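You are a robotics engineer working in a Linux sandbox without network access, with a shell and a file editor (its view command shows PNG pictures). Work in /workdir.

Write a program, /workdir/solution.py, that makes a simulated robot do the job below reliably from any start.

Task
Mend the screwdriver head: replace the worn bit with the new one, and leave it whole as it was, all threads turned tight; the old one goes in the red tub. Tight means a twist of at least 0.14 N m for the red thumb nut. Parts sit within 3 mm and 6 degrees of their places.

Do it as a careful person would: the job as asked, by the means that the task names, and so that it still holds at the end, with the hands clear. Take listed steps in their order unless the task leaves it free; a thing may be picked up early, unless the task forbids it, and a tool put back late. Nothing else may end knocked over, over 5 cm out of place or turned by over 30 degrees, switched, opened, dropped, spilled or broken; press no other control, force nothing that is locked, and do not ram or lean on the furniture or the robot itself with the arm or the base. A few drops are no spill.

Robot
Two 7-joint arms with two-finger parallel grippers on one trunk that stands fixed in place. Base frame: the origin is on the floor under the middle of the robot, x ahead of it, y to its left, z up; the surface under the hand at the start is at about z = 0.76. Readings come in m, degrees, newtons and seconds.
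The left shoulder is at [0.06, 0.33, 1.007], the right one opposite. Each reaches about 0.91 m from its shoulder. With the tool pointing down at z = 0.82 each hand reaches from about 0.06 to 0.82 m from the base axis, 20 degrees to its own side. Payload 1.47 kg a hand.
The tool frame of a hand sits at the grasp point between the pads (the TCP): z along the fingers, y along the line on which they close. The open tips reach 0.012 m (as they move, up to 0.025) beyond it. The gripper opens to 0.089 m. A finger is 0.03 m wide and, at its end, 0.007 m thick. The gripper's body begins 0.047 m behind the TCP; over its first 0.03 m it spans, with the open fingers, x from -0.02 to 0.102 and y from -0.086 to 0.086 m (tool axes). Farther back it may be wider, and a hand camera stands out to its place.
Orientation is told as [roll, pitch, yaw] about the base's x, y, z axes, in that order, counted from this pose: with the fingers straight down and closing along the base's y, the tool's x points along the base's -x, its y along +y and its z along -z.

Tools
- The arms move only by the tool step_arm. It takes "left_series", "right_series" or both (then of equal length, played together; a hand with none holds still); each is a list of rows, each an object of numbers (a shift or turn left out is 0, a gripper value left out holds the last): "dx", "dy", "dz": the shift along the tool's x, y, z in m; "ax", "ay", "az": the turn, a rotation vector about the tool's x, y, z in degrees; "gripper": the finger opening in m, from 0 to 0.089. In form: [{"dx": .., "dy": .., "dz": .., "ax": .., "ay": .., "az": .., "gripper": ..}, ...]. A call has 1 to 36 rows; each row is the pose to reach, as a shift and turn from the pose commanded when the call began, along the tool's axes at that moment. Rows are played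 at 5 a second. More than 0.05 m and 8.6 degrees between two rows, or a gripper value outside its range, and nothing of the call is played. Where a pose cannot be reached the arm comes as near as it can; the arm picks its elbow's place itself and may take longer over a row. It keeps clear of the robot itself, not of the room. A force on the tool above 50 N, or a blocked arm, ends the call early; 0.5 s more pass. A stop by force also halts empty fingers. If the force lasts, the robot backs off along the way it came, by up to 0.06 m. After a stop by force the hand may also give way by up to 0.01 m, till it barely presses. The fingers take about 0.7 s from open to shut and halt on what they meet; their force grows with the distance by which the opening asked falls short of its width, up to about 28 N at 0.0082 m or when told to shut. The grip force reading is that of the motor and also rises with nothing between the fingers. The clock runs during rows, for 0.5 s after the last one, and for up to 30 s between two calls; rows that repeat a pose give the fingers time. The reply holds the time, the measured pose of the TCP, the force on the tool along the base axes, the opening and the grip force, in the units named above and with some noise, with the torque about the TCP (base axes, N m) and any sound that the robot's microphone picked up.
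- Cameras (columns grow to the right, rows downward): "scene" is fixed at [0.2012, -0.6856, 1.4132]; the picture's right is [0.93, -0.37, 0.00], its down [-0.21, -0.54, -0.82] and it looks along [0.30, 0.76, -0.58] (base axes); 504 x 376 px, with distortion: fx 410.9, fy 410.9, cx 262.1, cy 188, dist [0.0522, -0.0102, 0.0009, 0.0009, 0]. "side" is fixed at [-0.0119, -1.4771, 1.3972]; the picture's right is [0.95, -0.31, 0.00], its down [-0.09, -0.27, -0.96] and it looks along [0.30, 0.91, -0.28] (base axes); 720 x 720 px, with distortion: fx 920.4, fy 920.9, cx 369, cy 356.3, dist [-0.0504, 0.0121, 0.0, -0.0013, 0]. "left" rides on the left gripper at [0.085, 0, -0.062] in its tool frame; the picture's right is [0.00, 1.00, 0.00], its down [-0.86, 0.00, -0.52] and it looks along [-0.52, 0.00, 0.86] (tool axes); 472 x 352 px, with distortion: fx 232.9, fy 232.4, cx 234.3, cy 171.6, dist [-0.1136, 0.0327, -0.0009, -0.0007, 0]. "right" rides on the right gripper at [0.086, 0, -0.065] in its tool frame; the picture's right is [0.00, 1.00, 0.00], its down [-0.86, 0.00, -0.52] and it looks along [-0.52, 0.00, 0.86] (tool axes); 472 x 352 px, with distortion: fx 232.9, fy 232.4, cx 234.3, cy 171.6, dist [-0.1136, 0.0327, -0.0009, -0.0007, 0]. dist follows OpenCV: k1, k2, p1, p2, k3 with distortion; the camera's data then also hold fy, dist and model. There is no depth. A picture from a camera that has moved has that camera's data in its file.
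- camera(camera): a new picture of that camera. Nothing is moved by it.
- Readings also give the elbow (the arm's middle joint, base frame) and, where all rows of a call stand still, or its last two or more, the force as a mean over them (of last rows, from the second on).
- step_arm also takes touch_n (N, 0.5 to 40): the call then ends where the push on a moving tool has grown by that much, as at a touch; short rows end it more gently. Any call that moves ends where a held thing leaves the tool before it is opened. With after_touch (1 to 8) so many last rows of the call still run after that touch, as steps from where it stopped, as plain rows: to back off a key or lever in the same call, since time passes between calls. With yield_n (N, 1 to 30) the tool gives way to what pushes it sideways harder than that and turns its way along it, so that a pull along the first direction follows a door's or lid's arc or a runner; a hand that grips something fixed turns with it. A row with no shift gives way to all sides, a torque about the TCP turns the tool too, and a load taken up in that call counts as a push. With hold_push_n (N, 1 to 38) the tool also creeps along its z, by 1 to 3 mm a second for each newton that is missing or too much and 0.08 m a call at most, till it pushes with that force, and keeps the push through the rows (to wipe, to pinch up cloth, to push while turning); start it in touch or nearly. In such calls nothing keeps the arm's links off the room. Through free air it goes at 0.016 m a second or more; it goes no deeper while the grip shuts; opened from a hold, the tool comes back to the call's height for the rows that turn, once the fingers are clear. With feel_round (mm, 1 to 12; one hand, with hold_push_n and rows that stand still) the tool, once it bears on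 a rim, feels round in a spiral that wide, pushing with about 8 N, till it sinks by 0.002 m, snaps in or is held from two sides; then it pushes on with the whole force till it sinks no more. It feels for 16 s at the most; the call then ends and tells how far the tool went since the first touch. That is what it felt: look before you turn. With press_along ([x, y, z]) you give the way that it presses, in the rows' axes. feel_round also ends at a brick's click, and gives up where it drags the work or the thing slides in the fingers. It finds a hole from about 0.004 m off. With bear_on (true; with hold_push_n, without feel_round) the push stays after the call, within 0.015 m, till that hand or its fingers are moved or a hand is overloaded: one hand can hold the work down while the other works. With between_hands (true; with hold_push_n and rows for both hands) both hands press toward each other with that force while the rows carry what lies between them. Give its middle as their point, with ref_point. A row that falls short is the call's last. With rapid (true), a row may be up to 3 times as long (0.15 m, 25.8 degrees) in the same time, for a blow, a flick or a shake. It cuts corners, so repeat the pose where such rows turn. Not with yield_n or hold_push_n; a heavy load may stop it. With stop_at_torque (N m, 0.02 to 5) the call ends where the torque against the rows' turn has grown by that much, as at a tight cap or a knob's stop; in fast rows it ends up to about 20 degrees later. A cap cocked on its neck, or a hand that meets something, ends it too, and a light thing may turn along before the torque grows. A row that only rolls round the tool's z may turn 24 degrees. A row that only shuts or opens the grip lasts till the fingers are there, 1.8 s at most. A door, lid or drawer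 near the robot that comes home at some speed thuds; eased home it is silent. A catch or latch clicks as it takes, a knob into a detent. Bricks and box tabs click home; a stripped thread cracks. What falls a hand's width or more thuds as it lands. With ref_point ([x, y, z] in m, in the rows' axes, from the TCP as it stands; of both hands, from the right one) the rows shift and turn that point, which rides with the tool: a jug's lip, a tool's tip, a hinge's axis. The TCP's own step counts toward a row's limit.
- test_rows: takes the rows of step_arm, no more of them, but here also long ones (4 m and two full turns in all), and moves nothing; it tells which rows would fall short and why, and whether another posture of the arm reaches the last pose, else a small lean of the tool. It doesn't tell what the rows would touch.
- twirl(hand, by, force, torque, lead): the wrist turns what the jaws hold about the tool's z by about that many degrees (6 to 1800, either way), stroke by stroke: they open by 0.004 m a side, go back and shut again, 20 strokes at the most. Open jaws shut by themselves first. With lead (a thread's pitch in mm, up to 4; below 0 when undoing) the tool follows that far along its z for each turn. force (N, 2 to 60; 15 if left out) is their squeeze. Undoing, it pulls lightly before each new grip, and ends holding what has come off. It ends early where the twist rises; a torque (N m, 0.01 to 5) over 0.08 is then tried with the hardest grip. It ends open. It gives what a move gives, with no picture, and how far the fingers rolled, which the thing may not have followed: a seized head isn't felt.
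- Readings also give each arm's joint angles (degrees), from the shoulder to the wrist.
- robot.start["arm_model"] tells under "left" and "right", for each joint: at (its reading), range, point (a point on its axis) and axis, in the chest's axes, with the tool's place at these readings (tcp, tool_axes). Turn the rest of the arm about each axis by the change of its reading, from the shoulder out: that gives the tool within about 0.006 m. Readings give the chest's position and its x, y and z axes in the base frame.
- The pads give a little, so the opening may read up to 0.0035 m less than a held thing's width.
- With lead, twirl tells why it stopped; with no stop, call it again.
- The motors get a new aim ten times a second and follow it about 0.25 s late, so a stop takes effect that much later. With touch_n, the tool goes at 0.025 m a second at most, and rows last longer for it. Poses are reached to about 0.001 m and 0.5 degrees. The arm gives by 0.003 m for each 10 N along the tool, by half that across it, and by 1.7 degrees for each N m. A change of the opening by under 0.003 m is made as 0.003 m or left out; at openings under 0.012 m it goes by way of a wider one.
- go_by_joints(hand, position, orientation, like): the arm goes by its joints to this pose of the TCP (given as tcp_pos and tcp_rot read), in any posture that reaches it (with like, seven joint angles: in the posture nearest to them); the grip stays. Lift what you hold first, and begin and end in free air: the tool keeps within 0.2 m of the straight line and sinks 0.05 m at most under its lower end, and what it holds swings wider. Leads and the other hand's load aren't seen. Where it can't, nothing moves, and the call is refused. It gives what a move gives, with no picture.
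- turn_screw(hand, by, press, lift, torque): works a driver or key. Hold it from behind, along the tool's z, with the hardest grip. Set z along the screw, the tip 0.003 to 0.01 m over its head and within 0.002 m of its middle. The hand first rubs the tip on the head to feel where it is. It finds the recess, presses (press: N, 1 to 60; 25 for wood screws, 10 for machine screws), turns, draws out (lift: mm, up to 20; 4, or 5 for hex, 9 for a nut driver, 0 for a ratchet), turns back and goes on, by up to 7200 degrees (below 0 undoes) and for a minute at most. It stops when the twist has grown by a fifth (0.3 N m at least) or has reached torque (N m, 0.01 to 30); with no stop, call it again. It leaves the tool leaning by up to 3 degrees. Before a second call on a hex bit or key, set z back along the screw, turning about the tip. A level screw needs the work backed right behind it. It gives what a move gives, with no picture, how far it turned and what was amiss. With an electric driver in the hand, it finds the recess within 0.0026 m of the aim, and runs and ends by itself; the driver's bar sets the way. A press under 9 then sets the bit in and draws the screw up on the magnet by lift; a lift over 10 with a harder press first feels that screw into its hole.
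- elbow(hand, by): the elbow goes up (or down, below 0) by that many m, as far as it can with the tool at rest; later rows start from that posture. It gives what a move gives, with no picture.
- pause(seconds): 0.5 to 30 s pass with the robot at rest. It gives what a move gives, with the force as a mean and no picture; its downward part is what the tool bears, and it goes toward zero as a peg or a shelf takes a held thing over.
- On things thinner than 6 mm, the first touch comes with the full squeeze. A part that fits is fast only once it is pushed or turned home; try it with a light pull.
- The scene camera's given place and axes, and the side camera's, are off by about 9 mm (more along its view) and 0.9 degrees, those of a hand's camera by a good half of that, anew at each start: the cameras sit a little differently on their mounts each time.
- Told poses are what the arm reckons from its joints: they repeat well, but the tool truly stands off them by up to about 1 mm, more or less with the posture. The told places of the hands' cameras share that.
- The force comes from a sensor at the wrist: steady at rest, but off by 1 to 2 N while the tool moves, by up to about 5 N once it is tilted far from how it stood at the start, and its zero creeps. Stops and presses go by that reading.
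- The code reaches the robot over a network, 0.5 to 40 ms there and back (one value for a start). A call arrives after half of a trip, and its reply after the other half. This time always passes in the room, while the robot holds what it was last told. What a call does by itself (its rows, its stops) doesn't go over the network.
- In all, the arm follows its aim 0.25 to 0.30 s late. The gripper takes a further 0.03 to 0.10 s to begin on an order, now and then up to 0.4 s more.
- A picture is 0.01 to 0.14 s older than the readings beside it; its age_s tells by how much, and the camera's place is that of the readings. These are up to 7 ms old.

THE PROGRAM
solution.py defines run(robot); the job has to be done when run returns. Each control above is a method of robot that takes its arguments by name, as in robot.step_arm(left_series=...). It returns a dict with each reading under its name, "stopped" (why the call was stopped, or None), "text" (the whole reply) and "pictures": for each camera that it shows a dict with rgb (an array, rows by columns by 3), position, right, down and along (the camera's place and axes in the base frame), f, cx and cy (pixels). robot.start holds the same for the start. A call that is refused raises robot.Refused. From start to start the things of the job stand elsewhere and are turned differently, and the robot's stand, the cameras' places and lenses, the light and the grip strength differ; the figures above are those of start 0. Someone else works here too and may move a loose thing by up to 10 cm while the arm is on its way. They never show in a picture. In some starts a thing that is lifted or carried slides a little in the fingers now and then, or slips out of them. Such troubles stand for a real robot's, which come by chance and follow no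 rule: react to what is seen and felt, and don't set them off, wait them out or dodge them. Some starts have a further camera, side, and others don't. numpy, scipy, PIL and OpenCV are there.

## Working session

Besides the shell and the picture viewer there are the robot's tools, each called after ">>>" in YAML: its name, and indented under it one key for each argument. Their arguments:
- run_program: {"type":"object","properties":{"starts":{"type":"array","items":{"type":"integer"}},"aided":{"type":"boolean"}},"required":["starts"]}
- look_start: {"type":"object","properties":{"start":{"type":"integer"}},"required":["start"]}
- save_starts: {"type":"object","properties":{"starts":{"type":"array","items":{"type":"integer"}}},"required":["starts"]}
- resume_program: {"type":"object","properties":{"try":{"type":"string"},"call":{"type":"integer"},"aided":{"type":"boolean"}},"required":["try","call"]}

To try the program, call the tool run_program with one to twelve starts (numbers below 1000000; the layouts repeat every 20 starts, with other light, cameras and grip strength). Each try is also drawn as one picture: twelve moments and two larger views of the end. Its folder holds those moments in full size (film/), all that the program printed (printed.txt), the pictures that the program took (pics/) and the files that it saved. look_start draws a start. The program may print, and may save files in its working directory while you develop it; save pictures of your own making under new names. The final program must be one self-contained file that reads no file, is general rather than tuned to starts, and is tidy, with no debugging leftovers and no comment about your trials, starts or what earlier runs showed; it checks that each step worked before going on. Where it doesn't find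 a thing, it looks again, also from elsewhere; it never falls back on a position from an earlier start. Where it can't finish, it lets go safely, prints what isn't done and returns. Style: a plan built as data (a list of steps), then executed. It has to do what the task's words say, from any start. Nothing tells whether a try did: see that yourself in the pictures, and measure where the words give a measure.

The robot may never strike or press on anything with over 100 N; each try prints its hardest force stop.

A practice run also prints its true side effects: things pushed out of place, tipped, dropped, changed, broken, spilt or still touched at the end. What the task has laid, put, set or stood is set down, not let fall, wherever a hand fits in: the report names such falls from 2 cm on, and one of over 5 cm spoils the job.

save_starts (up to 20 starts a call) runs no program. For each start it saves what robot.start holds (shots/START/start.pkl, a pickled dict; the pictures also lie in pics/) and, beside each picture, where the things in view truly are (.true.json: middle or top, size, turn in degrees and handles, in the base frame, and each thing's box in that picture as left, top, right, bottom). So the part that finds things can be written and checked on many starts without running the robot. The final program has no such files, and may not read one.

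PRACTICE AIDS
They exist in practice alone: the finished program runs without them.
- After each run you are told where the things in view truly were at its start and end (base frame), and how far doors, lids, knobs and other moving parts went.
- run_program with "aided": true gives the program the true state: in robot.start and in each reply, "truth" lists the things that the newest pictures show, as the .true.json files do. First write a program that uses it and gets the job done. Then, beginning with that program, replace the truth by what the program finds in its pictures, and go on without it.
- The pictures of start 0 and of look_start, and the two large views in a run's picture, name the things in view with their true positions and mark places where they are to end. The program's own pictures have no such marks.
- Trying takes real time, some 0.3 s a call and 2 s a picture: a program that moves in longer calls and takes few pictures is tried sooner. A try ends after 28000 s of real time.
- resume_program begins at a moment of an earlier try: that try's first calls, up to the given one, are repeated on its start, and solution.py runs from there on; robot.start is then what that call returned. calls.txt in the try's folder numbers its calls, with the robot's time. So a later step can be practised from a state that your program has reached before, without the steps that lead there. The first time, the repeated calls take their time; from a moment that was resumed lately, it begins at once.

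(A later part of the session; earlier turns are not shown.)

```bash
cd /workdir; cat src/e_parts.py src/f_hand.py
```

```text
# ---------------------------------------------------------------- the parts

@dataclass
class Sighting:
    """How a loose part rests: its middle, the way to its top end, and for the yoke its yaw."""
    middle: np.ndarray
    axis: np.ndarray
    yaw: float = 0.0
    fit: float = 0.0
    rough: bool = False  # good enough to get it out of there, not to work with

    @property
    def lying(self):
        return abs(self.axis[2]) < 0.5

    @property
    def upright(self):
        return self.axis[2] >= 0.5


@dataclass
class Part:
    name: str
    kind: str
    looks: tuple      # the masks of a Picture that show it
    radius: float
    height: float
    seat: float       # height of its foot on the stand
    entry: float      # height at which its foot meets what it goes on or in
    grip: float       # height of the TCP over its foot when it is held
    width: float      # what the jaws read on it
    shoulder: tuple   # jaw opening with which the fingertips land on it, and how far over its foot
    sure: float = 0.67  # how well an outline has to fit to be taken for it
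    lit: float = 1.0  # the upper share of its height that shows in those masks when it stands
    out: float = 0.0  # where it sits along the stand
    where: str = "stand"  # or "bush", "hand", "bench", "tub", "lost"
    seen: Sighting = None
    missed: list = field(default_factory=list)  # where the fingers did not find it

    def rest(self, axis):
        """How high its middle lies over what it rests on."""
        return abs(axis[2]) * self.height / 2 + np.hypot(axis[0], axis[1]) * min(self.radius, 0.013)


def make_parts():
    nut = ("nut", ("red", "reddish"), 0.0108, 0.012, 0.885, 0.899, 0.027, 0.0213, (0.01, 0.012), 0.67, 0.25)
    bit = (0.0032, 0.068, 0.825, 0.839, 0.05, 0.004, (0.0, 0.067), 0.45)
    parts = (Part("first nut", *nut, out=STUD_OUT),
             Part("second nut", *nut, out=-STUD_OUT),
             Part("yoke", "yoke", ("blue",), 0.052, 0.048, 0.873, 0.899, 0.04, 0.016, (0.03, 0.012)),
             Part("barrel", "barrel", ("warm",), 0.0128, 0.05, 0.823, 0.893, 0.042, 0.0248, (0.017, 0.05), 0.62, 0.85),
             Part("spring", "spring", ("glint", "wiry", "odd"), 0.007, 0.019, 0.851, 0.893, 0.0275, 0.0135, (0.008, 0.019)),
             Part("collar", "collar", ("black",), 0.0094, 0.022, 0.829, 0.893, 0.0275, 0.0184, (0.008, 0.022)),
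             Part("worn bit", "bit", ("rusty",), *bit),
             Part("new bit", "bit", ("warm",), *bit, where="bush"))
    return {part.name: part for part in parts}


def hull(pixels):
    return cv2.convexHull(np.asarray(pixels, np.float32))


def hull_middle(polygon):
    moments = cv2.moments(polygon)
    return np.array([moments["m10"], moments["m01"]]) / max(moments["m00"], 1e-6)


def outline(picture, part, middle, axis):
    """How a round part shows in a picture."""
    across = heading(bearing(axis) + 90)
    turns = np.linspace(0, 2 * np.pi, 20, endpoint=False)[:, None]
    ring = part.radius * (np.cos(turns) * across + np.sin(turns) * np.cross(axis, across))
    profile = {"bit": ((0, 1), (1, 0.35)), "nut": ((0, 0.5), (0.33, 1), (1, 1))}.get(part.kind, ((0, 1), (1, 1)))
    if axis[2] and part.lit < 1:
        profile = ((1 - part.lit, 1), (1, 1))
    return hull(picture.project(np.vstack([middle + (share - 0.5) * part.height * axis + size * ring for share, size in profile])))


def cross_fix(pictures, points):
    """One point from several views of it, each trusted across its line of sight and hardly along it."""
    sights = [heading(bearing(point - picture.place)) for picture, point in zip(pictures, points)]
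    weights = [np.eye(3) - 0.95 * np.outer(sight, sight) for sight in sights]
    return np.linalg.solve(sum(weights), sum(weight @ point for weight, point in zip(weights, points)))


def fit_round(part, views, level):
    """The resting pose that best explains a part's outlines; views are (picture, outline)."""
    def attempt(axis):
        z = (level if axis[2] in (0, 1) else BENCH) + part.rest(axis)
        middles = []
        for picture, shape in views:
            target = picture.on_level(hull_middle(shape), z)
            middles.append(2 * target - picture.on_level(hull_middle(outline(picture, part, target, axis)), z))
        middle, fits = cross_fix([picture for picture, _ in views], middles), []
        for picture, shape in views:
            model = outline(picture, part, middle, axis)
            shared = max(cv2.intersectConvexConvex(model, shape)[0], 0.0)
            fits.append(shared / (cv2.contourArea(model) + cv2.contourArea(shape) - shared))
        return Sighting(middle, axis, fit=float(np.mean(fits)))

    def sloped(angle, slope):
        return np.sqrt(1 - slope ** 2) * heading(angle) + slope * UP

    def best(sightings):
        return max(sightings, key=lambda sighting: sighting.fit)

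    slopes = (0, 0.35, -0.35) if part.kind == "bit" else (0,)  # a bit may lean on an edge
    lying = best(attempt(sloped(angle, slope)) for angle in range(0, 360 if part.kind in ("bit", "nut") else 180, 10) for slope in slopes)
    lying = best(attempt(sloped(bearing(lying.axis) + angle, slope)) for angle in np.arange(-6, 6.1, 1.5) for slope in slopes)
    upright = attempt(UP)
    return upright if upright.fit > lying.fit - 0.02 else lying


def spot_part(picture, part, level_at):
    """All that may be this part in a picture, as (sighting, outline)."""
    found = []
    corners = np.array([(-0.4, -0.4), (-0.4, 0.4), (0.4, -0.4), (0.4, 0.4)])
    for look in part.looks:
        mask = getattr(picture, look) & ~picture.ignored
        if part.kind != "bit":
            mask = ndimage.binary_fill_holes(mask)
            mask = ndimage.binary_opening(mask if part.kind == "nut" else mask & ~picture.red, disc(1))
        for blob in blobs(mask, 12):
            place = picture.on_level(blob.mean(0), BENCH + 0.012)
            level, area = level_at(place), len(blob) / picture.scale(place) ** 2
            if level is None:
                continue
            if part.kind == "yoke":
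                if 1.5e-5 < area < 2.5e-4:
                    found.append((Sighting(picture.on_level(blob.mean(0), level + 0.018), UP), None))
                continue
            shape = hull((blob[:, None] + corners).reshape(-1, 2))
            faces = (np.pi * part.radius ** 2, 2 * part.radius * part.height)
            if 0.4 * min(faces) < area < 2.5 * sum(faces) and len(blob) > 0.55 * cv2.contourArea(shape):
                sighting = fit_round(part, [(picture, shape)], level)
                if sighting.fit > part.sure - 0.08:
                    found.append((sighting, shape))
    return found


def dark_holes(picture, near, z):
    """The dark holes in a pale plate at the height z."""
    ground = cv2.morphologyEx(picture.b, cv2.MORPH_CLOSE, disc(9).astype(np.uint8))
    depth = np.where(ground > 105, 1 - picture.b / ground, 0)
    holes = []
    for blob in blobs(depth > 0.4, 4):
        point = picture.on_level(np.average(blob, axis=0, weights=depth[tuple(blob.T[::-1].astype(int))]), z)
        if apart(point, near) < 0.08 and 0.5e-5 < len(blob) / picture.scale(point) ** 2 < 5e-5:
            holes.append(point)
    return holes


def meetings(pictures, points):
    """Where lines of sight meet, through some points of one picture and some of another."""
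    first, second = (picture.place for picture in pictures)
    for a, b in itertools.product(*points):
        s, t = np.linalg.lstsq(np.c_[a - first, second - b], second - first, rcond=None)[0]
        a, b = first + s * (a - first), second + t * (b - second)
        if np.linalg.norm(a - b) < 0.003:
            yield (a + b) / 2


def fit_yoke(pictures, near, level):
    """The yoke with its nose up: two dark holes with pale metal round them, and the blue cap to one side."""
    holes = meetings(pictures, [dark_holes(picture, near, level + 0.012) for picture in pictures])
    for a, b in itertools.permutations(holes, 2):
        middle, yaw = (a + b) / 2, bearing(a - b)
        cap = middle + 0.006 * UP + np.linspace(0.021, 0.031, 6)[:, None] * heading(yaw - 90)
        plate = [middle + share * (a - b) + side * heading(yaw + 90) for share in (-0.57, -0.41, 0.41, 0.57) for side in (-0.008, 0.008)]
        if (abs(np.linalg.norm(a - b) - 2 * STUD_OUT) < 0.003 and any(p.sample(p.blue, cap).max() > 0.5 for p in pictures)
                and all(p.sample(p.pale, plate).mean() > 0.8 for p in pictures)):
            flat = max(abs(hole[2] - level - 0.012) for hole in (a, b)) < 0.005
            return Sighting(at(middle, level + 0.024 if flat else middle[2] + 0.012), UP, yaw, rough=not flat)
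    return None


def tipped_yoke(yoke, pictures, near, level_at):
    """The yoke on its side: the blue cap on top, and the pale edge of the plate next to it."""
    for level in (BENCH, BASE_TOP):
        caps = [[picture.on_level(picture.project(cap.middle), level + 0.04) for cap, _ in spot_part(picture, yoke, level_at)]
                for picture in pictures]
        for a, b in itertools.product(*caps):
            if apart(a, b) < 0.006 and apart(a, near) < 0.05:
                edges = np.array([Stand((a + b) / 2, yaw).point(np.linspace(-0.045, 0.045, 19)[:, None], [-0.016, -0.012, -0.008], level + 0.026)
                                  for yaw in range(360)])
                pale = np.mean([p.sample(p.pale, edges) for p in pictures], axis=(0, 2, 3))
                yaw = int(ndimage.uniform_filter1d(pale, 7, mode="wrap").argmax())
                if pale[yaw] > 0.7:
                    return Sighting(at((a + b) / 2, level + 0.013) + 0.006 * heading(yaw + 90), heading(yaw + 90), yaw, pale[yaw])
    return None


def held_yoke(picture, guess):
    """How the yoke truly hangs in the fingers; how far apart its holes seem tells how far it has slid."""
    found = [(0.015, guess)]
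    for a, b in itertools.permutations(dark_holes(picture, guess.middle, guess.middle[2] - 0.012), 2):
        middle = picture.place + ((a + b) / 2 - picture.place) * 2 * STUD_OUT / apart(a, b) + 0.012 * UP
        if abs(wrap(bearing(a - b) - guess.yaw)) < 25:
            found.append((np.linalg.norm(middle - guess.middle), Sighting(middle, UP, bearing(a - b))))
    return min(found, key=lambda f: f[0])[1]


def fit_part(part, pictures, near, level_at):
    """How a part rests near a place, from the two views that show it best; None if they do not show it there."""
    if part.kind == "yoke":
        return fit_yoke(pictures[:2], near, level_at(near) or BENCH) or tipped_yoke(part, pictures[:2], near, level_at)
    found = [(sighting.fit, picture, shape) for picture in pictures for sighting, shape in spot_part(picture, part, level_at)
             if apart(sighting.middle, near) < 0.02]
    views = [view for _, *view in sorted(found, key=lambda f: -f[0])[:8]]
    levels = {level_at(near + 0.015 * heading(angle)) or BENCH for angle in range(0, 360, 45)}
    sightings = [fit_round(part, (a, b), level) for a, b in itertools.combinations(views, 2) if a[0] is not b[0] for level in levels]
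    if not sightings:
        return None
    sighting = max(sightings, key=lambda s: s.fit)
    if part.kind == "collar" and sighting.upright and bore_up(pictures[:2], part, sighting):
        sighting.axis = -UP
    if part.kind != "bit" and sighting.lying and sighting.axis @ part.seen.axis < 0:
        sighting.axis = -sighting.axis
    return sighting if sighting.fit > part.sure else None


def bore_up(pictures, part, sighting):
    """Whether the standing collar shows its wide bore in place of the small hole."""
    turns = np.array([heading(angle) for angle in range(0, 360, 20)])
    top = sighting.middle + UP * part.height / 2
    inner, outer = (np.array([np.median(picture.sample(picture.r, top + radius * turns, 1.0)) for picture in pictures])
                    for radius in (0.0048, 0.0078))
    return np.mean(inner / outer) < 0.62


def bit_in_tub(picture, middle, yaw):
    """Whether a thin dark thing lies on the tub's floor, clear of its dark walls."""
    ground = cv2.morphologyEx(picture.r, cv2.MORPH_CLOSE, disc(5).astype(np.uint8))
    for blob in blobs((picture.r < 0.8 * ground) & (ground > 90), 25):
        centre, length, width, _ = rectangle(picture.on_level(blob, TUB_FLOOR + 0.003))
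        if length > 0.035 and width < 0.015 and inside(centre, middle, yaw, 0.07, 0.05):
            return True
    return False



# ---------------------------------------------------------------- the hand

SHOULDER = np.array([0.06, -0.33, 1.007])
CAMERA, SIGHT = np.array([0.086, 0.0, -0.065]), np.array([-0.519, 0.0, 0.855])
FINGER, TRAVEL, WIDE_OPEN = 0.025, 0.99, 0.089
WRIST_LOW, WRIST_HIGH = 25.0, 335.0


def wrist(point, yaw):
    """The tool's yaw counted from the arm's own bearing; the wrist cannot pass through 0."""
    return (yaw - bearing(at(point, 0) - SHOULDER)) % 360.0


def yaw_at(point, wrist_angle):
    return wrist_angle + bearing(at(point, 0) - SHOULDER)


def in_reach(tcp, yaw, pitch):
    """Whether the arm can take this pose, and the one above it at the travel height."""
    along, margin = tool_axes(yaw, pitch)[:, 2], min(abs(pitch), 25)
    for z in (tcp[2], max(tcp[2], TRAVEL)):
        flange = at(tcp, z) - 0.247 * along - SHOULDER
        span = np.hypot(flange @ along, np.linalg.norm(np.cross(flange, along)) - 0.076)
        if not 0.18 < span < 0.625:
            return False
    return WRIST_LOW + margin <= wrist(tcp, yaw) <= WRIST_HIGH - margin


def viewpoint(target, distance, yaw, pitch):
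    """Where the TCP is when the camera looks at the target from that far."""
    return target - tool_axes(yaw, pitch) @ (CAMERA + distance * SIGHT)


def overhead(point, distance, yaw):
    """The pose in which the camera looks straight down, with this point well clear of the fingers in its picture."""
    return viewpoint(at(point, BENCH) + 0.05 * heading(yaw), distance, yaw, 31), yaw, 31


class Hand:
    """One arm: its newest readings, and the pose that it was last told to take."""

    def __init__(self, robot, side):
        self.robot, self.side = robot, side
        self.load = 0.0  # the width of what it carries
        self.heard = []
        self.read(robot.start)
        self.sync()

    def read(self, reply):
        self.place, self.turn, self.force, self.torque, self.joints = (
            np.array(reply[f"{self.side}_{name}"], float)
            for name in ("tcp_pos", "tcp_rot", "contact_force", "torque", "joint angles"))
        self.width, self.stopped = reply[f"{self.side}_grip_width"], reply.get("stopped")
        self.heard += [line for line in reply["text"].splitlines() if line.startswith("heard")]
        self.reply = reply  #DBG

    def sync(self):
        self.aim, self.aim_turn = self.place.copy(), self.turn.copy()

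    @property
    def yaw(self):
        return self.aim_turn[2]

    def play(self, poses, opening=None, **options):
        """Go through poses (place, [roll, pitch, yaw]); tell whether the call was stopped."""
        for first in range(0, len(poses), 36):
            chunk, axes = poses[first:first + 36], tool_axes(*self.aim_turn[::-1])
            rows = []
            for place, turn in chunk:
                spin = Rotation.from_matrix(axes.T @ tool_axes(*turn[::-1])).as_rotvec(degrees=True)
                row = dict(zip(("dx", "dy", "dz", "ax", "ay", "az"), map(float, np.r_[axes.T @ (place - self.aim), spin])))
                rows.append(row if opening is None else {**row, "gripper": float(opening)})
            dbg_rows(self, rows, options)  #DBG
            self.read(self.robot.step_arm(**{f"{self.side}_series": rows}, **options))
            if "hold_push_n" in options:
                self.sync()
            elif self.stopped:
                self.aim, self.aim_turn = self.nearest([(self.aim, self.aim_turn)] + chunk)
            else:
                self.aim, self.aim_turn = (v.copy() for v in chunk[-1])
            if self.load and ("left the tool" in (self.stopped or "") or self.width < self.load - 0.003):
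                raise Trouble("the part slipped in the fingers")
            if self.stopped:
                return True
        return False

    def nearest(self, poses):
        """The pose on a path that is nearest to where the tool stands."""
        path = np.array([np.r_[pose] for pose in poses])
        fine = np.concatenate([np.linspace(a, b, 20) for a, b in zip(path, path[1:])])
        off = np.linalg.norm(fine[:, :3] - self.place, axis=1) + 0.002 * np.linalg.norm(wrap(fine[:, 3:] - self.turn), axis=1)
        return np.split(fine[off.argmin()].copy(), 2)

    def move(self, place, yaw=None, pitch=None, opening=None, step=0.04, rest=0, **options):
        """A straight move; the yaw goes the way that the wrist allows."""
        place, start = np.array(place, float), self.aim_turn.copy()
        end = np.array([0.0, start[1] if pitch is None else pitch, start[2]])
        if abs(end[1]) < 3:
            end[1] = 0.0
        if yaw is not None:
            end[2] += wrist(place, yaw) - wrist(self.aim, start[2]) + wrap(yaw_at(place, 0) - yaw_at(self.aim, 0))
        count = int(np.ceil(max(1, np.linalg.norm(place - self.aim) / step, np.linalg.norm(end - start) / 8)))
        poses = [(self.aim + (place - self.aim) * k / count, start + (end - start) * k / count) for k in range(1, count + 1)]
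        return self.play(poses + poses[-1:] * rest, opening, **options)

    def free_move(self, place, *arguments, **options):
        """A move through free air, which has to arrive."""
        if self.move(place, *arguments, **options):
            raise Trouble(f"a move was stopped: {self.stopped}")
        if np.linalg.norm(self.place - self.aim) > 0.01 or np.abs(wrap(self.turn - self.aim_turn)).max() > 5:
            self.sync()
            raise OutOfReach("the arm fell short of its aim")
        self.aim += 0.35 * (self.place - self.aim)
        self.aim_turn += 0.35 * wrap(self.turn - self.aim_turn)

    def rise(self, by, **options):
        return self.move(self.aim + by * UP, **options)

    def rock_up(self):
        """Rise a little in small circles, which works a part loose from the one under it."""
        self.rise(0.0015)
        rounds = [0.003 * min(1, k / 2) * heading(45 * k) + 0.0045 * k / 32 * UP for k in range(1, 33)]
        self.play([(self.aim + shift, self.aim_turn) for shift in rounds + [0.0045 * UP]])

    def spin(self, by, lead=0.0, rate=23.0, **options):
        """Roll the upright tool, counter-clockwise as seen from above, rising by lead for each turn."""
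        count = int(np.ceil(abs(by) / rate))
        return self.play([(self.aim + UP * lead * angle / 360, self.aim_turn + UP * angle)
                          for angle in np.linspace(0, by, count + 1)[1:]], **options)

    def spin_to(self, wrist_angle, **options):
        return self.spin(wrist_angle - wrist(self.aim, self.yaw), **options)

    def set_jaws(self, opening):
        self.play([(self.aim, self.aim_turn)] * 2, opening)
        return self.width

    def climb(self):
        if self.aim[2] < TRAVEL - 0.005:
            self.free_move(at(self.aim, TRAVEL))

    def travel(self, place, yaw, pitch=0.0, opening=None, rest=0):
        """Up to the travel height, across, and down to the place."""
        self.climb()
        upright = abs(self.aim_turn[1]) < 3
        if upright and abs(wrist(place, yaw) - wrist(self.aim, self.yaw)) > 45:
            self.aim_turn[:2] = 0
            if self.spin_to(wrist(place, yaw)):
                raise Trouble(f"a move was stopped: {self.stopped}")
        self.free_move(at(place, max(TRAVEL, place[2])), yaw, pitch, opening, rest=rest if place[2] >= TRAVEL else 0)
        if place[2] < TRAVEL:
            self.free_move(place, yaw, pitch, rest=rest)

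    def lower(self, place, force=3.0):
        """Go slowly down to a place; tell whether the tool came to bear on something first."""
        last = np.inf
        while self.move(place, step=0.003, touch_n=force):
            if self.place[2] > last - 0.001:
                return True
            last = self.place[2]
        return False

    def feel_in(self, width):
        """Push down gently and feel round, that many mm wide, for a way to go deeper."""
        down = tool_axes(*self.aim_turn[::-1]).T @ -UP
        self.play([(self.aim, self.aim_turn)] * 5, hold_push_n=6, feel_round=width, press_along=down.round(4).tolist())

    def ease(self):
        """Give way to the sideways pull of a fixed thing in the fingers."""
        self.move(at(self.place, self.aim[2]))

    def straighten(self):
        """Bring the elbow back over the line from shoulder to hand, if it has drifted far from it."""
        if abs(self.joints[2]) > 35:
            home = np.array([0.38, -0.25, 1.08])
            angle = float(np.clip(wrist(self.aim, self.yaw), 60, 300))
            self.travel(home, yaw_at(home, angle))
            self.read(self.robot.go_by_joints(
                hand=self.side, position=home.tolist(), orientation=[0.0, 0.0, float(wrap(yaw_at(home, angle)))],
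                like=[yaw_at(home, 0), 0.0, 0.0, 110.0, 0.0, 70.0, 180.0 - angle]))
            self.sync()
```

```bash
cd /workdir; cat src/g_scene.py; sed -n 1,330p src/h_job.py
```

```text
# ---------------------------------------------------------------- what is where

class Scene:
    """What is known of the bench and of the things on it."""

    def __init__(self, pictures, stand, tub, plate, parts):
        self.stand, self.tub, self.plate, self.parts = stand, tub, plate, parts
        top, self.bare = map_bench(pictures)
        self.inland = np.cumsum(top, axis=0) * CELL
        clutter = top & ~self.bare
        for middle, reach in ((stand.middle, 0.105), (tub[0], 0.09), (plate, 0.055)):
            clutter &= from_cells(middle) > reach
        solid = ndimage.binary_opening(np.pad(clutter, 5, constant_values=True), disc(4))
        self.open = ndimage.binary_dilation(top & ~solid[5:-5, 5:-5], disc(1))
        # Clutter counts as the taller the broader it is. What runs off the map counts as a wall,
        # unless it is pale like paper and foam, or near the job's things.
        labels = ndimage.label(solid)[0][5:-5, 5:-5]
        pale = np.max([ndimage.uniform_filter(p.sample(p.rgb[:FINGER_ROW].min(-1) > 195, GRID), 15) for p in pictures], axis=0) > 0.4
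        wall = np.isin(labels, np.r_[labels[-1], labels[:, 0], labels[:, -1]]) & (labels > 0)
        wall &= ~ndimage.binary_dilation(pale, disc(7))
        for middle, reach in ((stand.middle, 0.27), (tub[0], 0.2), (plate, 0.18)):
            wall &= from_cells(middle) > reach
        self.bare &= ~ndimage.binary_dilation(wall, disc(15))
        tops = BENCH + np.where(wall, 0.5, np.minimum(0.03 + 2 * CELL * ndimage.distance_transform_edt(clutter), 0.27))
        self.clutter = np.dstack([GRID[..., :2], tops])[::3, ::3][clutter[::3, ::3]]

    def level(self, point):
        """The height at which a loose thing would rest here; None amid the clutter or off the bench."""
        if inside(point, self.stand.middle, self.stand.yaw, 0.15, 0.11):
            return BASE_TOP
        if inside(point, *self.tub, 0.115, 0.082):
            return TUB_FLOOR
        cell = np.round((point[:2] - GRID[0, 0, :2]) / CELL).astype(int)
        return BENCH if np.all((cell >= 0) & (cell < self.open.shape)) and self.open[tuple(cell)] else None

    def pose(self, part, where):
        """How a part rests on the stand, in the bush or on the bench; None for anywhere else."""
        if where == "stand":
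            return Sighting(self.stand.point(part.out, 0, part.seat + part.height / 2), UP, self.stand.yaw)
        if where == "bush":
            return Sighting(at(self.plate, PLATE_TOP + part.height / 2), UP)
        return part.seen if where == "bench" else None

    def bodies(self, but):
        """Points round each of the other parts."""
        return [body for part in self.parts if part is not but for body in filling(part, self.pose(part, part.where))]

    def vacated(self, sought):
        """Points round the places where the parts were at first, and round the tub if its bit could mislead."""
        homes = [body for part in make_parts().values() for body in filling(part, self.pose(part, part.where))]
        return homes + [tub_rim(*self.tub)] * (sought.name == "new bit")

    def obstacles(self, but=None):
        """All that the hand has to keep clear of, as upright columns."""
        stand = self.stand
        columns = [self.clutter, tub_rim(*self.tub), patch(self.plate, 0, 0.02, 0.02, 0.778)] + self.bodies(but)
        columns += [patch(stand.middle, stand.yaw, *size) for size in ((0.15, 0.11, 0.779), (0.028, 0.04, 0.815), (0.1, 0.026, 0.823))]
        columns += [patch(stand.point(x, 0, 0), stand.yaw, 0.008, 0.008, STUD_TOP) for x in (-STUD_OUT, STUD_OUT)]
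        columns = np.vstack(columns)
        floor = self.level(but.seen.middle) if but and but.where == "bench" else None
        return columns[columns[:, 2] > (floor or BENCH) + 0.004]

    def others(self, part):
        return [other for other in self.parts if other is not part and other.where == "bench"]

    def free_spot(self, part):
        """A bare place near the stand, in easy reach, well clear of everything and of the bench's edge."""
        extra = max(part.radius, part.height / 2) - 0.01
        slack = ndimage.distance_transform_edt(self.bare) * CELL - 0.07 - extra / 2
        keep_off = [(self.stand.middle, 0.16), (self.tub[0], 0.13), (self.plate, 0.12)]
        keep_off += [(other.seen.middle, 0.065 + other.radius) for other in self.others(part)]
        for middle, distance in keep_off:
            slack = np.minimum(slack, from_cells(middle) - distance - extra)
        arm = from_cells(SHOULDER)
        cost = from_cells(self.stand.middle) + 20 * (np.maximum(-slack, 0) + np.maximum(0.28 - arm, 0) + np.maximum(arm - 0.58, 0))
        cost += np.maximum(0.18 - self.inland, 0)
        return GRID.reshape(-1, 3)[cost.argmin()].copy()

    def still_bare(self, picture, spot, radius):
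        """Whether nothing has come to lie on a spot; if so, the map learns it."""
        cells = from_cells(spot) < radius
        taken = picture.sample(picture.red | picture.blue | picture.black, GRID[cells]).mean()
        if taken < 0.03 and picture.sample(picture.green, GRID[cells]).mean() > 0.4:
            return True
        self.bare &= ~cells
        return False


def filling(part, seen):
    """The boxes that a part fills, each as points on its bottom and its top."""
    if seen is None:
        return []
    middle, foot, across = seen.middle, seen.middle[2] - part.rest(seen.axis), 2 * part.radius
    if seen.lying:
        boxes = [(middle, bearing(seen.axis), part.height, across, min(across, 0.04))]
    elif part.kind == "yoke":
        boxes = [(middle, seen.yaw, 0.1, 0.026, 0.012), (middle, seen.yaw, 0.016, 0.016, part.height),
                 (middle + 0.018 * heading(seen.yaw - 90), seen.yaw, 0.01, 0.026, 0.028)]
    else:
        boxes = [(middle, 0, across, across, part.height)]
    return [np.vstack([patch(*plan, z) for z in (foot, foot + height)]) for *plan, height in boxes]


# ---------------------------------------------------------------- the job

LOOKOUTS = [(x, y) for x in (0.34, 0.54) for y in (0.27, 0.07, -0.13, -0.33, -0.53)]
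ALL_ROUND = range(0, 360, 15)
TRIES, SEARCHES = 8, 3
THREAD_LEAD = 0.001
TIGHT = 0.19       # N m, with a margin over the twist asked
LEAN = -28.0       # the pitch at which a fallen part is taken
PROBES = np.array([0.0005 * np.sqrt(k) * heading(137.5 * k) for k in range(25)])


@dataclass
class Hold:
    """How a part sits in the fingers."""
    part: Part
    middle: np.ndarray  # from the TCP, in the tool's axes
    axis: np.ndarray    # in the tool's axes
    turn: float         # the part's yaw less the tool's
    pitch: float        # the tool's pitch when it took the part

    @property
    def upright(self):
        """The tool's pitch at which the part stands upright."""
        return float(np.degrees(np.arctan2(self.axis[0], -self.axis[2])))

    @property
    def leaning(self):
        """Whether the part was taken so that it can be given a quarter turn."""
        return abs(self.pitch - LEAN) < 1.5

    def tcp(self, middle, yaw, pitch):
        return middle - tool_axes(yaw, pitch) @ self.middle

    def sighting(self, hand):
        axes = tool_axes(*hand.turn[::-1])
        return Sighting(hand.place + axes @ self.middle, axes @ self.axis, hand.turn[2] + self.turn)


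class Job:
    def __init__(self, robot):
        self.robot, self.hand, self.parts = robot, Hand(robot, "right"), make_parts()
        self.mount, self.scene, self.hold = np.zeros(6), None, None
        self.first_views = []  # (pose, picture) from before anything was touched

    # ---- looking

    def look(self, tag=""):
        reply = self.robot.camera(camera="right")
        dbg_snap(self, tag, reply)  #DBG
        return Picture(reply["pictures"]["right"], self.mount)

    def look_from(self, pose, tag="wide"):
        """A picture from this pose, or from as near to it as the arm comes."""
        self.hand.straighten()
        with contextlib.suppress(OutOfReach):
            self.hand.travel(*pose, None if self.hold else WIDE_OPEN, rest=2)
        picture = self.look(tag)
        if self.scene is None:
            self.first_views.append((pose, picture))
        return picture

    def changes(self, part):
        """The first pictures taken anew, with only that left in them which is new and not accounted for."""
        known = self.scene.bodies(part) + self.scene.vacated(part)
        for pose, earlier in self.first_views:
            earlier.remount(self.mount)
            yield self.look_from(pose, "again").ignore_unchanged(earlier).ignore(known)

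    def wide_views(self, near):
        """Pictures from above: of a place, then of the whole bench, then all again from the other side."""
        for angles in ((240, 270, 210), (120, 90, 150)):
            for point in [near] + sorted(LOOKOUTS, key=lambda lookout: apart(lookout, near)):
                for distance, angle in itertools.product((0.34, 0.44), angles):
                    pose = overhead(point, distance, yaw_at(point, angle))
                    if self.choose([[pose]], WIDE_OPEN, least=0.02):
                        yield self.look_from(pose)
                        break

    def seek(self, finder, what, near, pictures=()):
        """What a finder makes of the pictures at hand or, failing that, of new ones."""
        for views in itertools.chain([pictures], ([picture] for picture in self.wide_views(near))):
            found = finder(views)
            if found is not None:
                return found
        raise NotFound(f"the {what} is nowhere to be seen")

    def close_views(self, place):
        """Two pictures of a place on the bench, a quarter turn apart, from as low as there is room."""
        for back, z in itertools.product((0, 0.05), (0.85, 0.88, 0.92, 0.96, 1.0)):
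            options = [[(at(place, z) - back * heading(yaw + turn), yaw + turn, 0) for turn in (0, 45, 90)] for yaw in ALL_ROUND]
            poses = self.choose(options, WIDE_OPEN, least=0.02, sight=at(place, BENCH + 0.02))
            if poses:
                self.hand.travel(*poses[0], WIDE_OPEN, rest=1)
                first = self.look("close")
                self.hand.free_move(*poses[-1], rest=1)
                return [first, self.look("close")]
        return []

    def measure_stand(self, stand, doubt):
        views, target = [], at(stand.middle, 0.86)
        for angle, aside in ((315, -0.05), (315, 0.05), (225, 0), (135, -0.05), (135, 0.05), (45, 0)):
            yaw = yaw_at(target, angle)
            tcp = viewpoint(target + aside * heading(yaw + 90) + 0.01 * heading(yaw), 0.225, yaw, 0)
            views.append(self.look_from((tcp, yaw, 0), "cal"))
        stand, self.mount = calibrate(views, stand, self.mount, doubt)
        log("stand", stand.middle, stand.yaw, "mount", self.mount)  #DBG
        return stand

    def check_stand(self):
        """Go over the stand and see that it is where it was; if not, measure it anew."""
        scene = self.scene
        for turn in (0, 90):
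            self.hand.travel(at(scene.stand.middle, TRAVEL), self.stand_yaw(turn), rest=1)
            shift = stand_shift(self.look("check"), scene.stand)
            log("  shift", shift)  #DBG
            if shift is not None and shift < 0.0008:
                return
        scene.stand = self.measure_stand(self.seek(find_stand, "stand", scene.stand.middle), 0.0002)

    def locate(self, part):
        """Find a loose part: where it was last seen, where the bench has changed, or wherever something like it shows."""
        scene, near, changes = self.scene, part.seen.middle, []
        known = scene.bodies(part)
        tried = [a for a, b in itertools.combinations(part.missed, 2) if apart(a, b) < 0.015]

        def places():
            if part.where == "bench":
                yield near
            changes.extend(self.changes(part))
            for pictures in itertools.chain([changes] * 2, ([picture.ignore(known)] for picture in self.wide_views(near))):
                found = [sighting for picture in pictures for sighting, _ in spot_part(picture, part, scene.level)]
                found.sort(key=lambda s: apart(s.middle, near) - 2 * s.fit)
                untried = (s.middle for s in found if all(apart(s.middle, place) > 0.015 for place in tried))
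                for place in itertools.islice(untried, 3):
                    tried.append(place)
                    yield place

        for place in places():
            part.where, part.seen.middle = "bench", at(place, BENCH + part.height / 2)
            close = [picture.ignore(known) for picture in self.close_views(place)]
            for pictures in (close, close + changes)[:1 + bool(changes)]:
                sighting = pictures and fit_part(part, pictures, place, scene.level)
                dbg_seen(part, place, sighting)  #DBG
                if sighting:
                    sighting.rough |= pictures is not close
                    part.seen = sighting
                    return
            part.where = "lost"
        part.missed.clear()
        raise NotFound(f"the {part.name} is nowhere to be seen")

    def locate_bush(self, part):
        scene = self.scene
        for _ in range(2):
            pictures = self.close_views(scene.plate)
            middles = [find_plate([picture]) for picture in pictures]
            if pictures and all(middle is not None and apart(middle, scene.plate) < 0.02 for middle in middles):
                scene.plate = cross_fix(pictures, [at(middle, 0) for middle in middles])[:2]
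                part.seen = Sighting(at(scene.plate, PLATE_TOP + part.height / 2), UP)
                dbg_seen(part, scene.plate, part.seen)  #DBG
                return
            scene.plate = self.seek(find_plate, "bit stand", scene.plate)
        raise Trouble("the bit stand cannot be made out")

    def in_tub(self, bit):
        scene = self.scene
        for picture in itertools.islice(self.wide_views(scene.tub[0]), 3):
            scene.tub = find_tub([picture]) or scene.tub
            if bit_in_tub(picture, *scene.tub):
                bit.where = "tub"
                return True
        return False

    def feel_top(self, part, above=0.004):
        """Touch the part's top with the fingertips, over its place on the stand: the height of its foot, or None."""
        hand, (opening, over) = self.hand, part.shoulder
        tips = self.scene.stand.point(part.out, 0, over + FINGER)
        self.over_stand(part, tips + (part.entry + above) * UP, opening)
        touched = hand.lower(tips + (part.seat - 0.005) * UP)
        show(self, "felt top %.1f" % ((hand.place[2] - tips[2] - part.seat) * 1000))  #DBG
        foot = hand.place[2] - tips[2]
        return foot if touched and foot > part.seat - 0.002 else None

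    def boss_up(self, nut):
        """Feel whether a loose nut is upside down: then the fingertips pass its narrow boss and land lower."""
        hand, opening = self.hand, 0.0155
        tcp = nut.seen.middle + (nut.height / 2 + FINGER) * UP
        poses = self.choose([[(tcp - 0.004 * UP, yaw, 0)] for yaw in ALL_ROUND], opening, nut, -0.002)
        if not poses:
            raise Trouble(f"there is no room to feel the {nut.name}")
        hand.travel(tcp + 0.01 * UP, poses[0][1], opening=opening)
        touched = hand.lower(tcp - 0.009 * UP)
        depth = tcp[2] - hand.place[2]
        show(self, "boss %.1f" % (depth * 1000))  #DBG
        hand.rise(0.015, step=0.005)
        if not touched:
            raise Trouble(f"the {nut.name} is not where it was seen")
        return depth > 0.002

    # ---- choosing poses

    def choose(self, options, opening, but=None, least=0.0, sight=None):
        """Of several lists of poses (TCP, yaw, pitch), the one in reach that leaves the hand most room, or None."""
        columns = self.scene.obstacles(but) if self.scene else np.zeros((1, 3))
        rated = []
        for poses in options:
            if all(in_reach(*pose) for pose in poses):
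                room = min(hand_clearance(columns, *pose, opening, sight) for pose in poses)
                turning = abs(wrist(*poses[0][:2]) - wrist(self.hand.aim, self.hand.yaw))
                if room >= least:
                    rated.append((min(room, 0.025) - 2e-5 * turning, poses))
        return max(rated, key=lambda rating: rating[0])[1] if rated else None

    def stand_yaw(self, turn):
        """The stand's yaw plus a turn, or half a turn more if that suits the wrist better."""
        stand = self.scene.stand
        return min((stand.yaw + turn, stand.yaw + turn + 180), key=lambda yaw: abs(wrist(stand.middle, yaw) - 180))

    def over_stand(self, part, tcp, opening):
        """Bring the empty fingers over a part's place on the stand, turned so that they pass the studs and the branch."""
        hand, yaw = self.hand, self.stand_yaw(90 if part.kind == "yoke" else 0)
        if apart(hand.aim, tcp) < 0.005 and abs(wrap(hand.yaw - yaw)) < 10 and abs(hand.aim_turn[1]) < 3:
            hand.free_move(tcp, yaw)
            hand.set_jaws(opening)
        else:
            hand.travel(tcp, yaw, opening=opening)

    # ---- taking hold and letting go

    def shut_on(self, part, across=None):
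        width = self.hand.set_jaws(0)
        show(self, "grip " + part.name)  #DBG
        if abs(width - (across or part.width)) > 0.003:
            if part.where == "bench":
                part.missed.append(part.seen.middle)
            part.where = "lost"
            raise Trouble(f"the fingers did not close on the {part.name}")

    def reach_down(self, part, tcp, slack=0.004):
        if self.hand.lower(tcp, 4) and self.hand.place[2] > tcp[2] + slack:
            part.where = "lost"
            raise Trouble(f"the fingers met something on their way to the {part.name}")

    def took(self, part, seen):
        """Note how the part sits in the fingers, which have centred it between them."""
        hand = self.hand
        axes = tool_axes(*hand.turn[::-1])
        middle, axis = (seen.middle - hand.place) @ axes * [1, 0, 1], seen.axis @ tool_axes(hand.yaw, hand.aim_turn[1])
        self.hold = Hold(part, middle, axis, seen.yaw - hand.turn[2], hand.aim_turn[1])
        part.where, hand.load = "hand", hand.width
        log("  hold", middle * 1000, self.hold.upright)  #DBG

    def let_go(self, where):
        hand, part = self.hand, self.hold.part
        part.where, part.seen = where, self.hold.sighting(hand)
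        self.hold, hand.load = None, 0.0
        hand.set_jaws(hand.width + 0.012)

    def pick_up(self, part):
        """Take the part from wherever it is."""
        foot = part.seat
        if part.where == "lost":
            self.check_stand()
            foot = self.feel_top(part, above=0.04)
            part.where = "lost" if foot is None else "stand"
        if part.where == "stand":
            self.take_from_stand(part, foot)
        elif part.where == "bush":
            self.locate_bush(part)
            self.take_upright(part)
        else:
            self.take_from_bench(part)

    def take_from_bench(self, part):
        """Take a loose part. One that is hard to see is first moved to a free spot.

        One that has fallen over is stood up there, a quarter turn at a time, unless it is a bit.
        """
        turned = part.kind in ("bit", "yoke")  # whether it is known which end is which
        for _ in range(8):
            self.locate(part)
            seen = part.seen
            if part.kind == "nut" and seen.upright and not seen.rough and self.boss_up(part):
                seen.axis = -UP
            if seen.upright:
                self.take_upright(part)
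            else:
                self.take_fallen(part, either_end=not turned)
            if part.name == "worn bit" or not seen.rough and (seen.upright or part.kind == "bit" and self.hold.leaning):
                return
            turned |= self.hold.leaning
            self.set_down()
        raise Trouble(f"the {part.name} does not stand up")

    def take_from_stand(self, part, foot):
        hand = self.hand
        self.check_stand()
        stand = self.scene.stand
        part.seen = Sighting(stand.point(part.out, 0, foot + part.height / 2), UP, stand.yaw)
        tcp, opening = stand.point(part.out, 0, foot + part.grip), part.width + 0.01
        above = max(foot + part.height, part.entry) + FINGER + 0.005
        if part.name == "worn bit":
            tcp = self.over_worn_bit(part, foot, opening)
        else:
            self.over_stand(part, at(tcp, above), opening)
        self.reach_down(part, tcp)
        if part.kind == "nut":
            self.undo(part)
        else:
            self.shut_on(part)
            hand.ease()
        self.took(part, Sighting(part.seen.middle + (hand.aim[2] - tcp[2]) * UP, UP, stand.yaw))
        if part.kind == "spring":
            hand.rock_up()
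        self.draw(part)
        hand.rise(max(part.entry - foot - 0.01, 0.01), step=0.006)
        hand.climb()

    def draw(self, part):
        """Draw the held part off its seat: slowly, or with a tug if the stand would come along."""
        hand = self.hand
        for way, step in ((0.018, 0.002), (0.025, 0.025)):
            start = hand.aim.copy()
            hand.rise(way, step=step)
            show(self, "drawn")  #DBG
            if hand.force[2] > -10:
                return
            hand.move(start, step=0.002)
```

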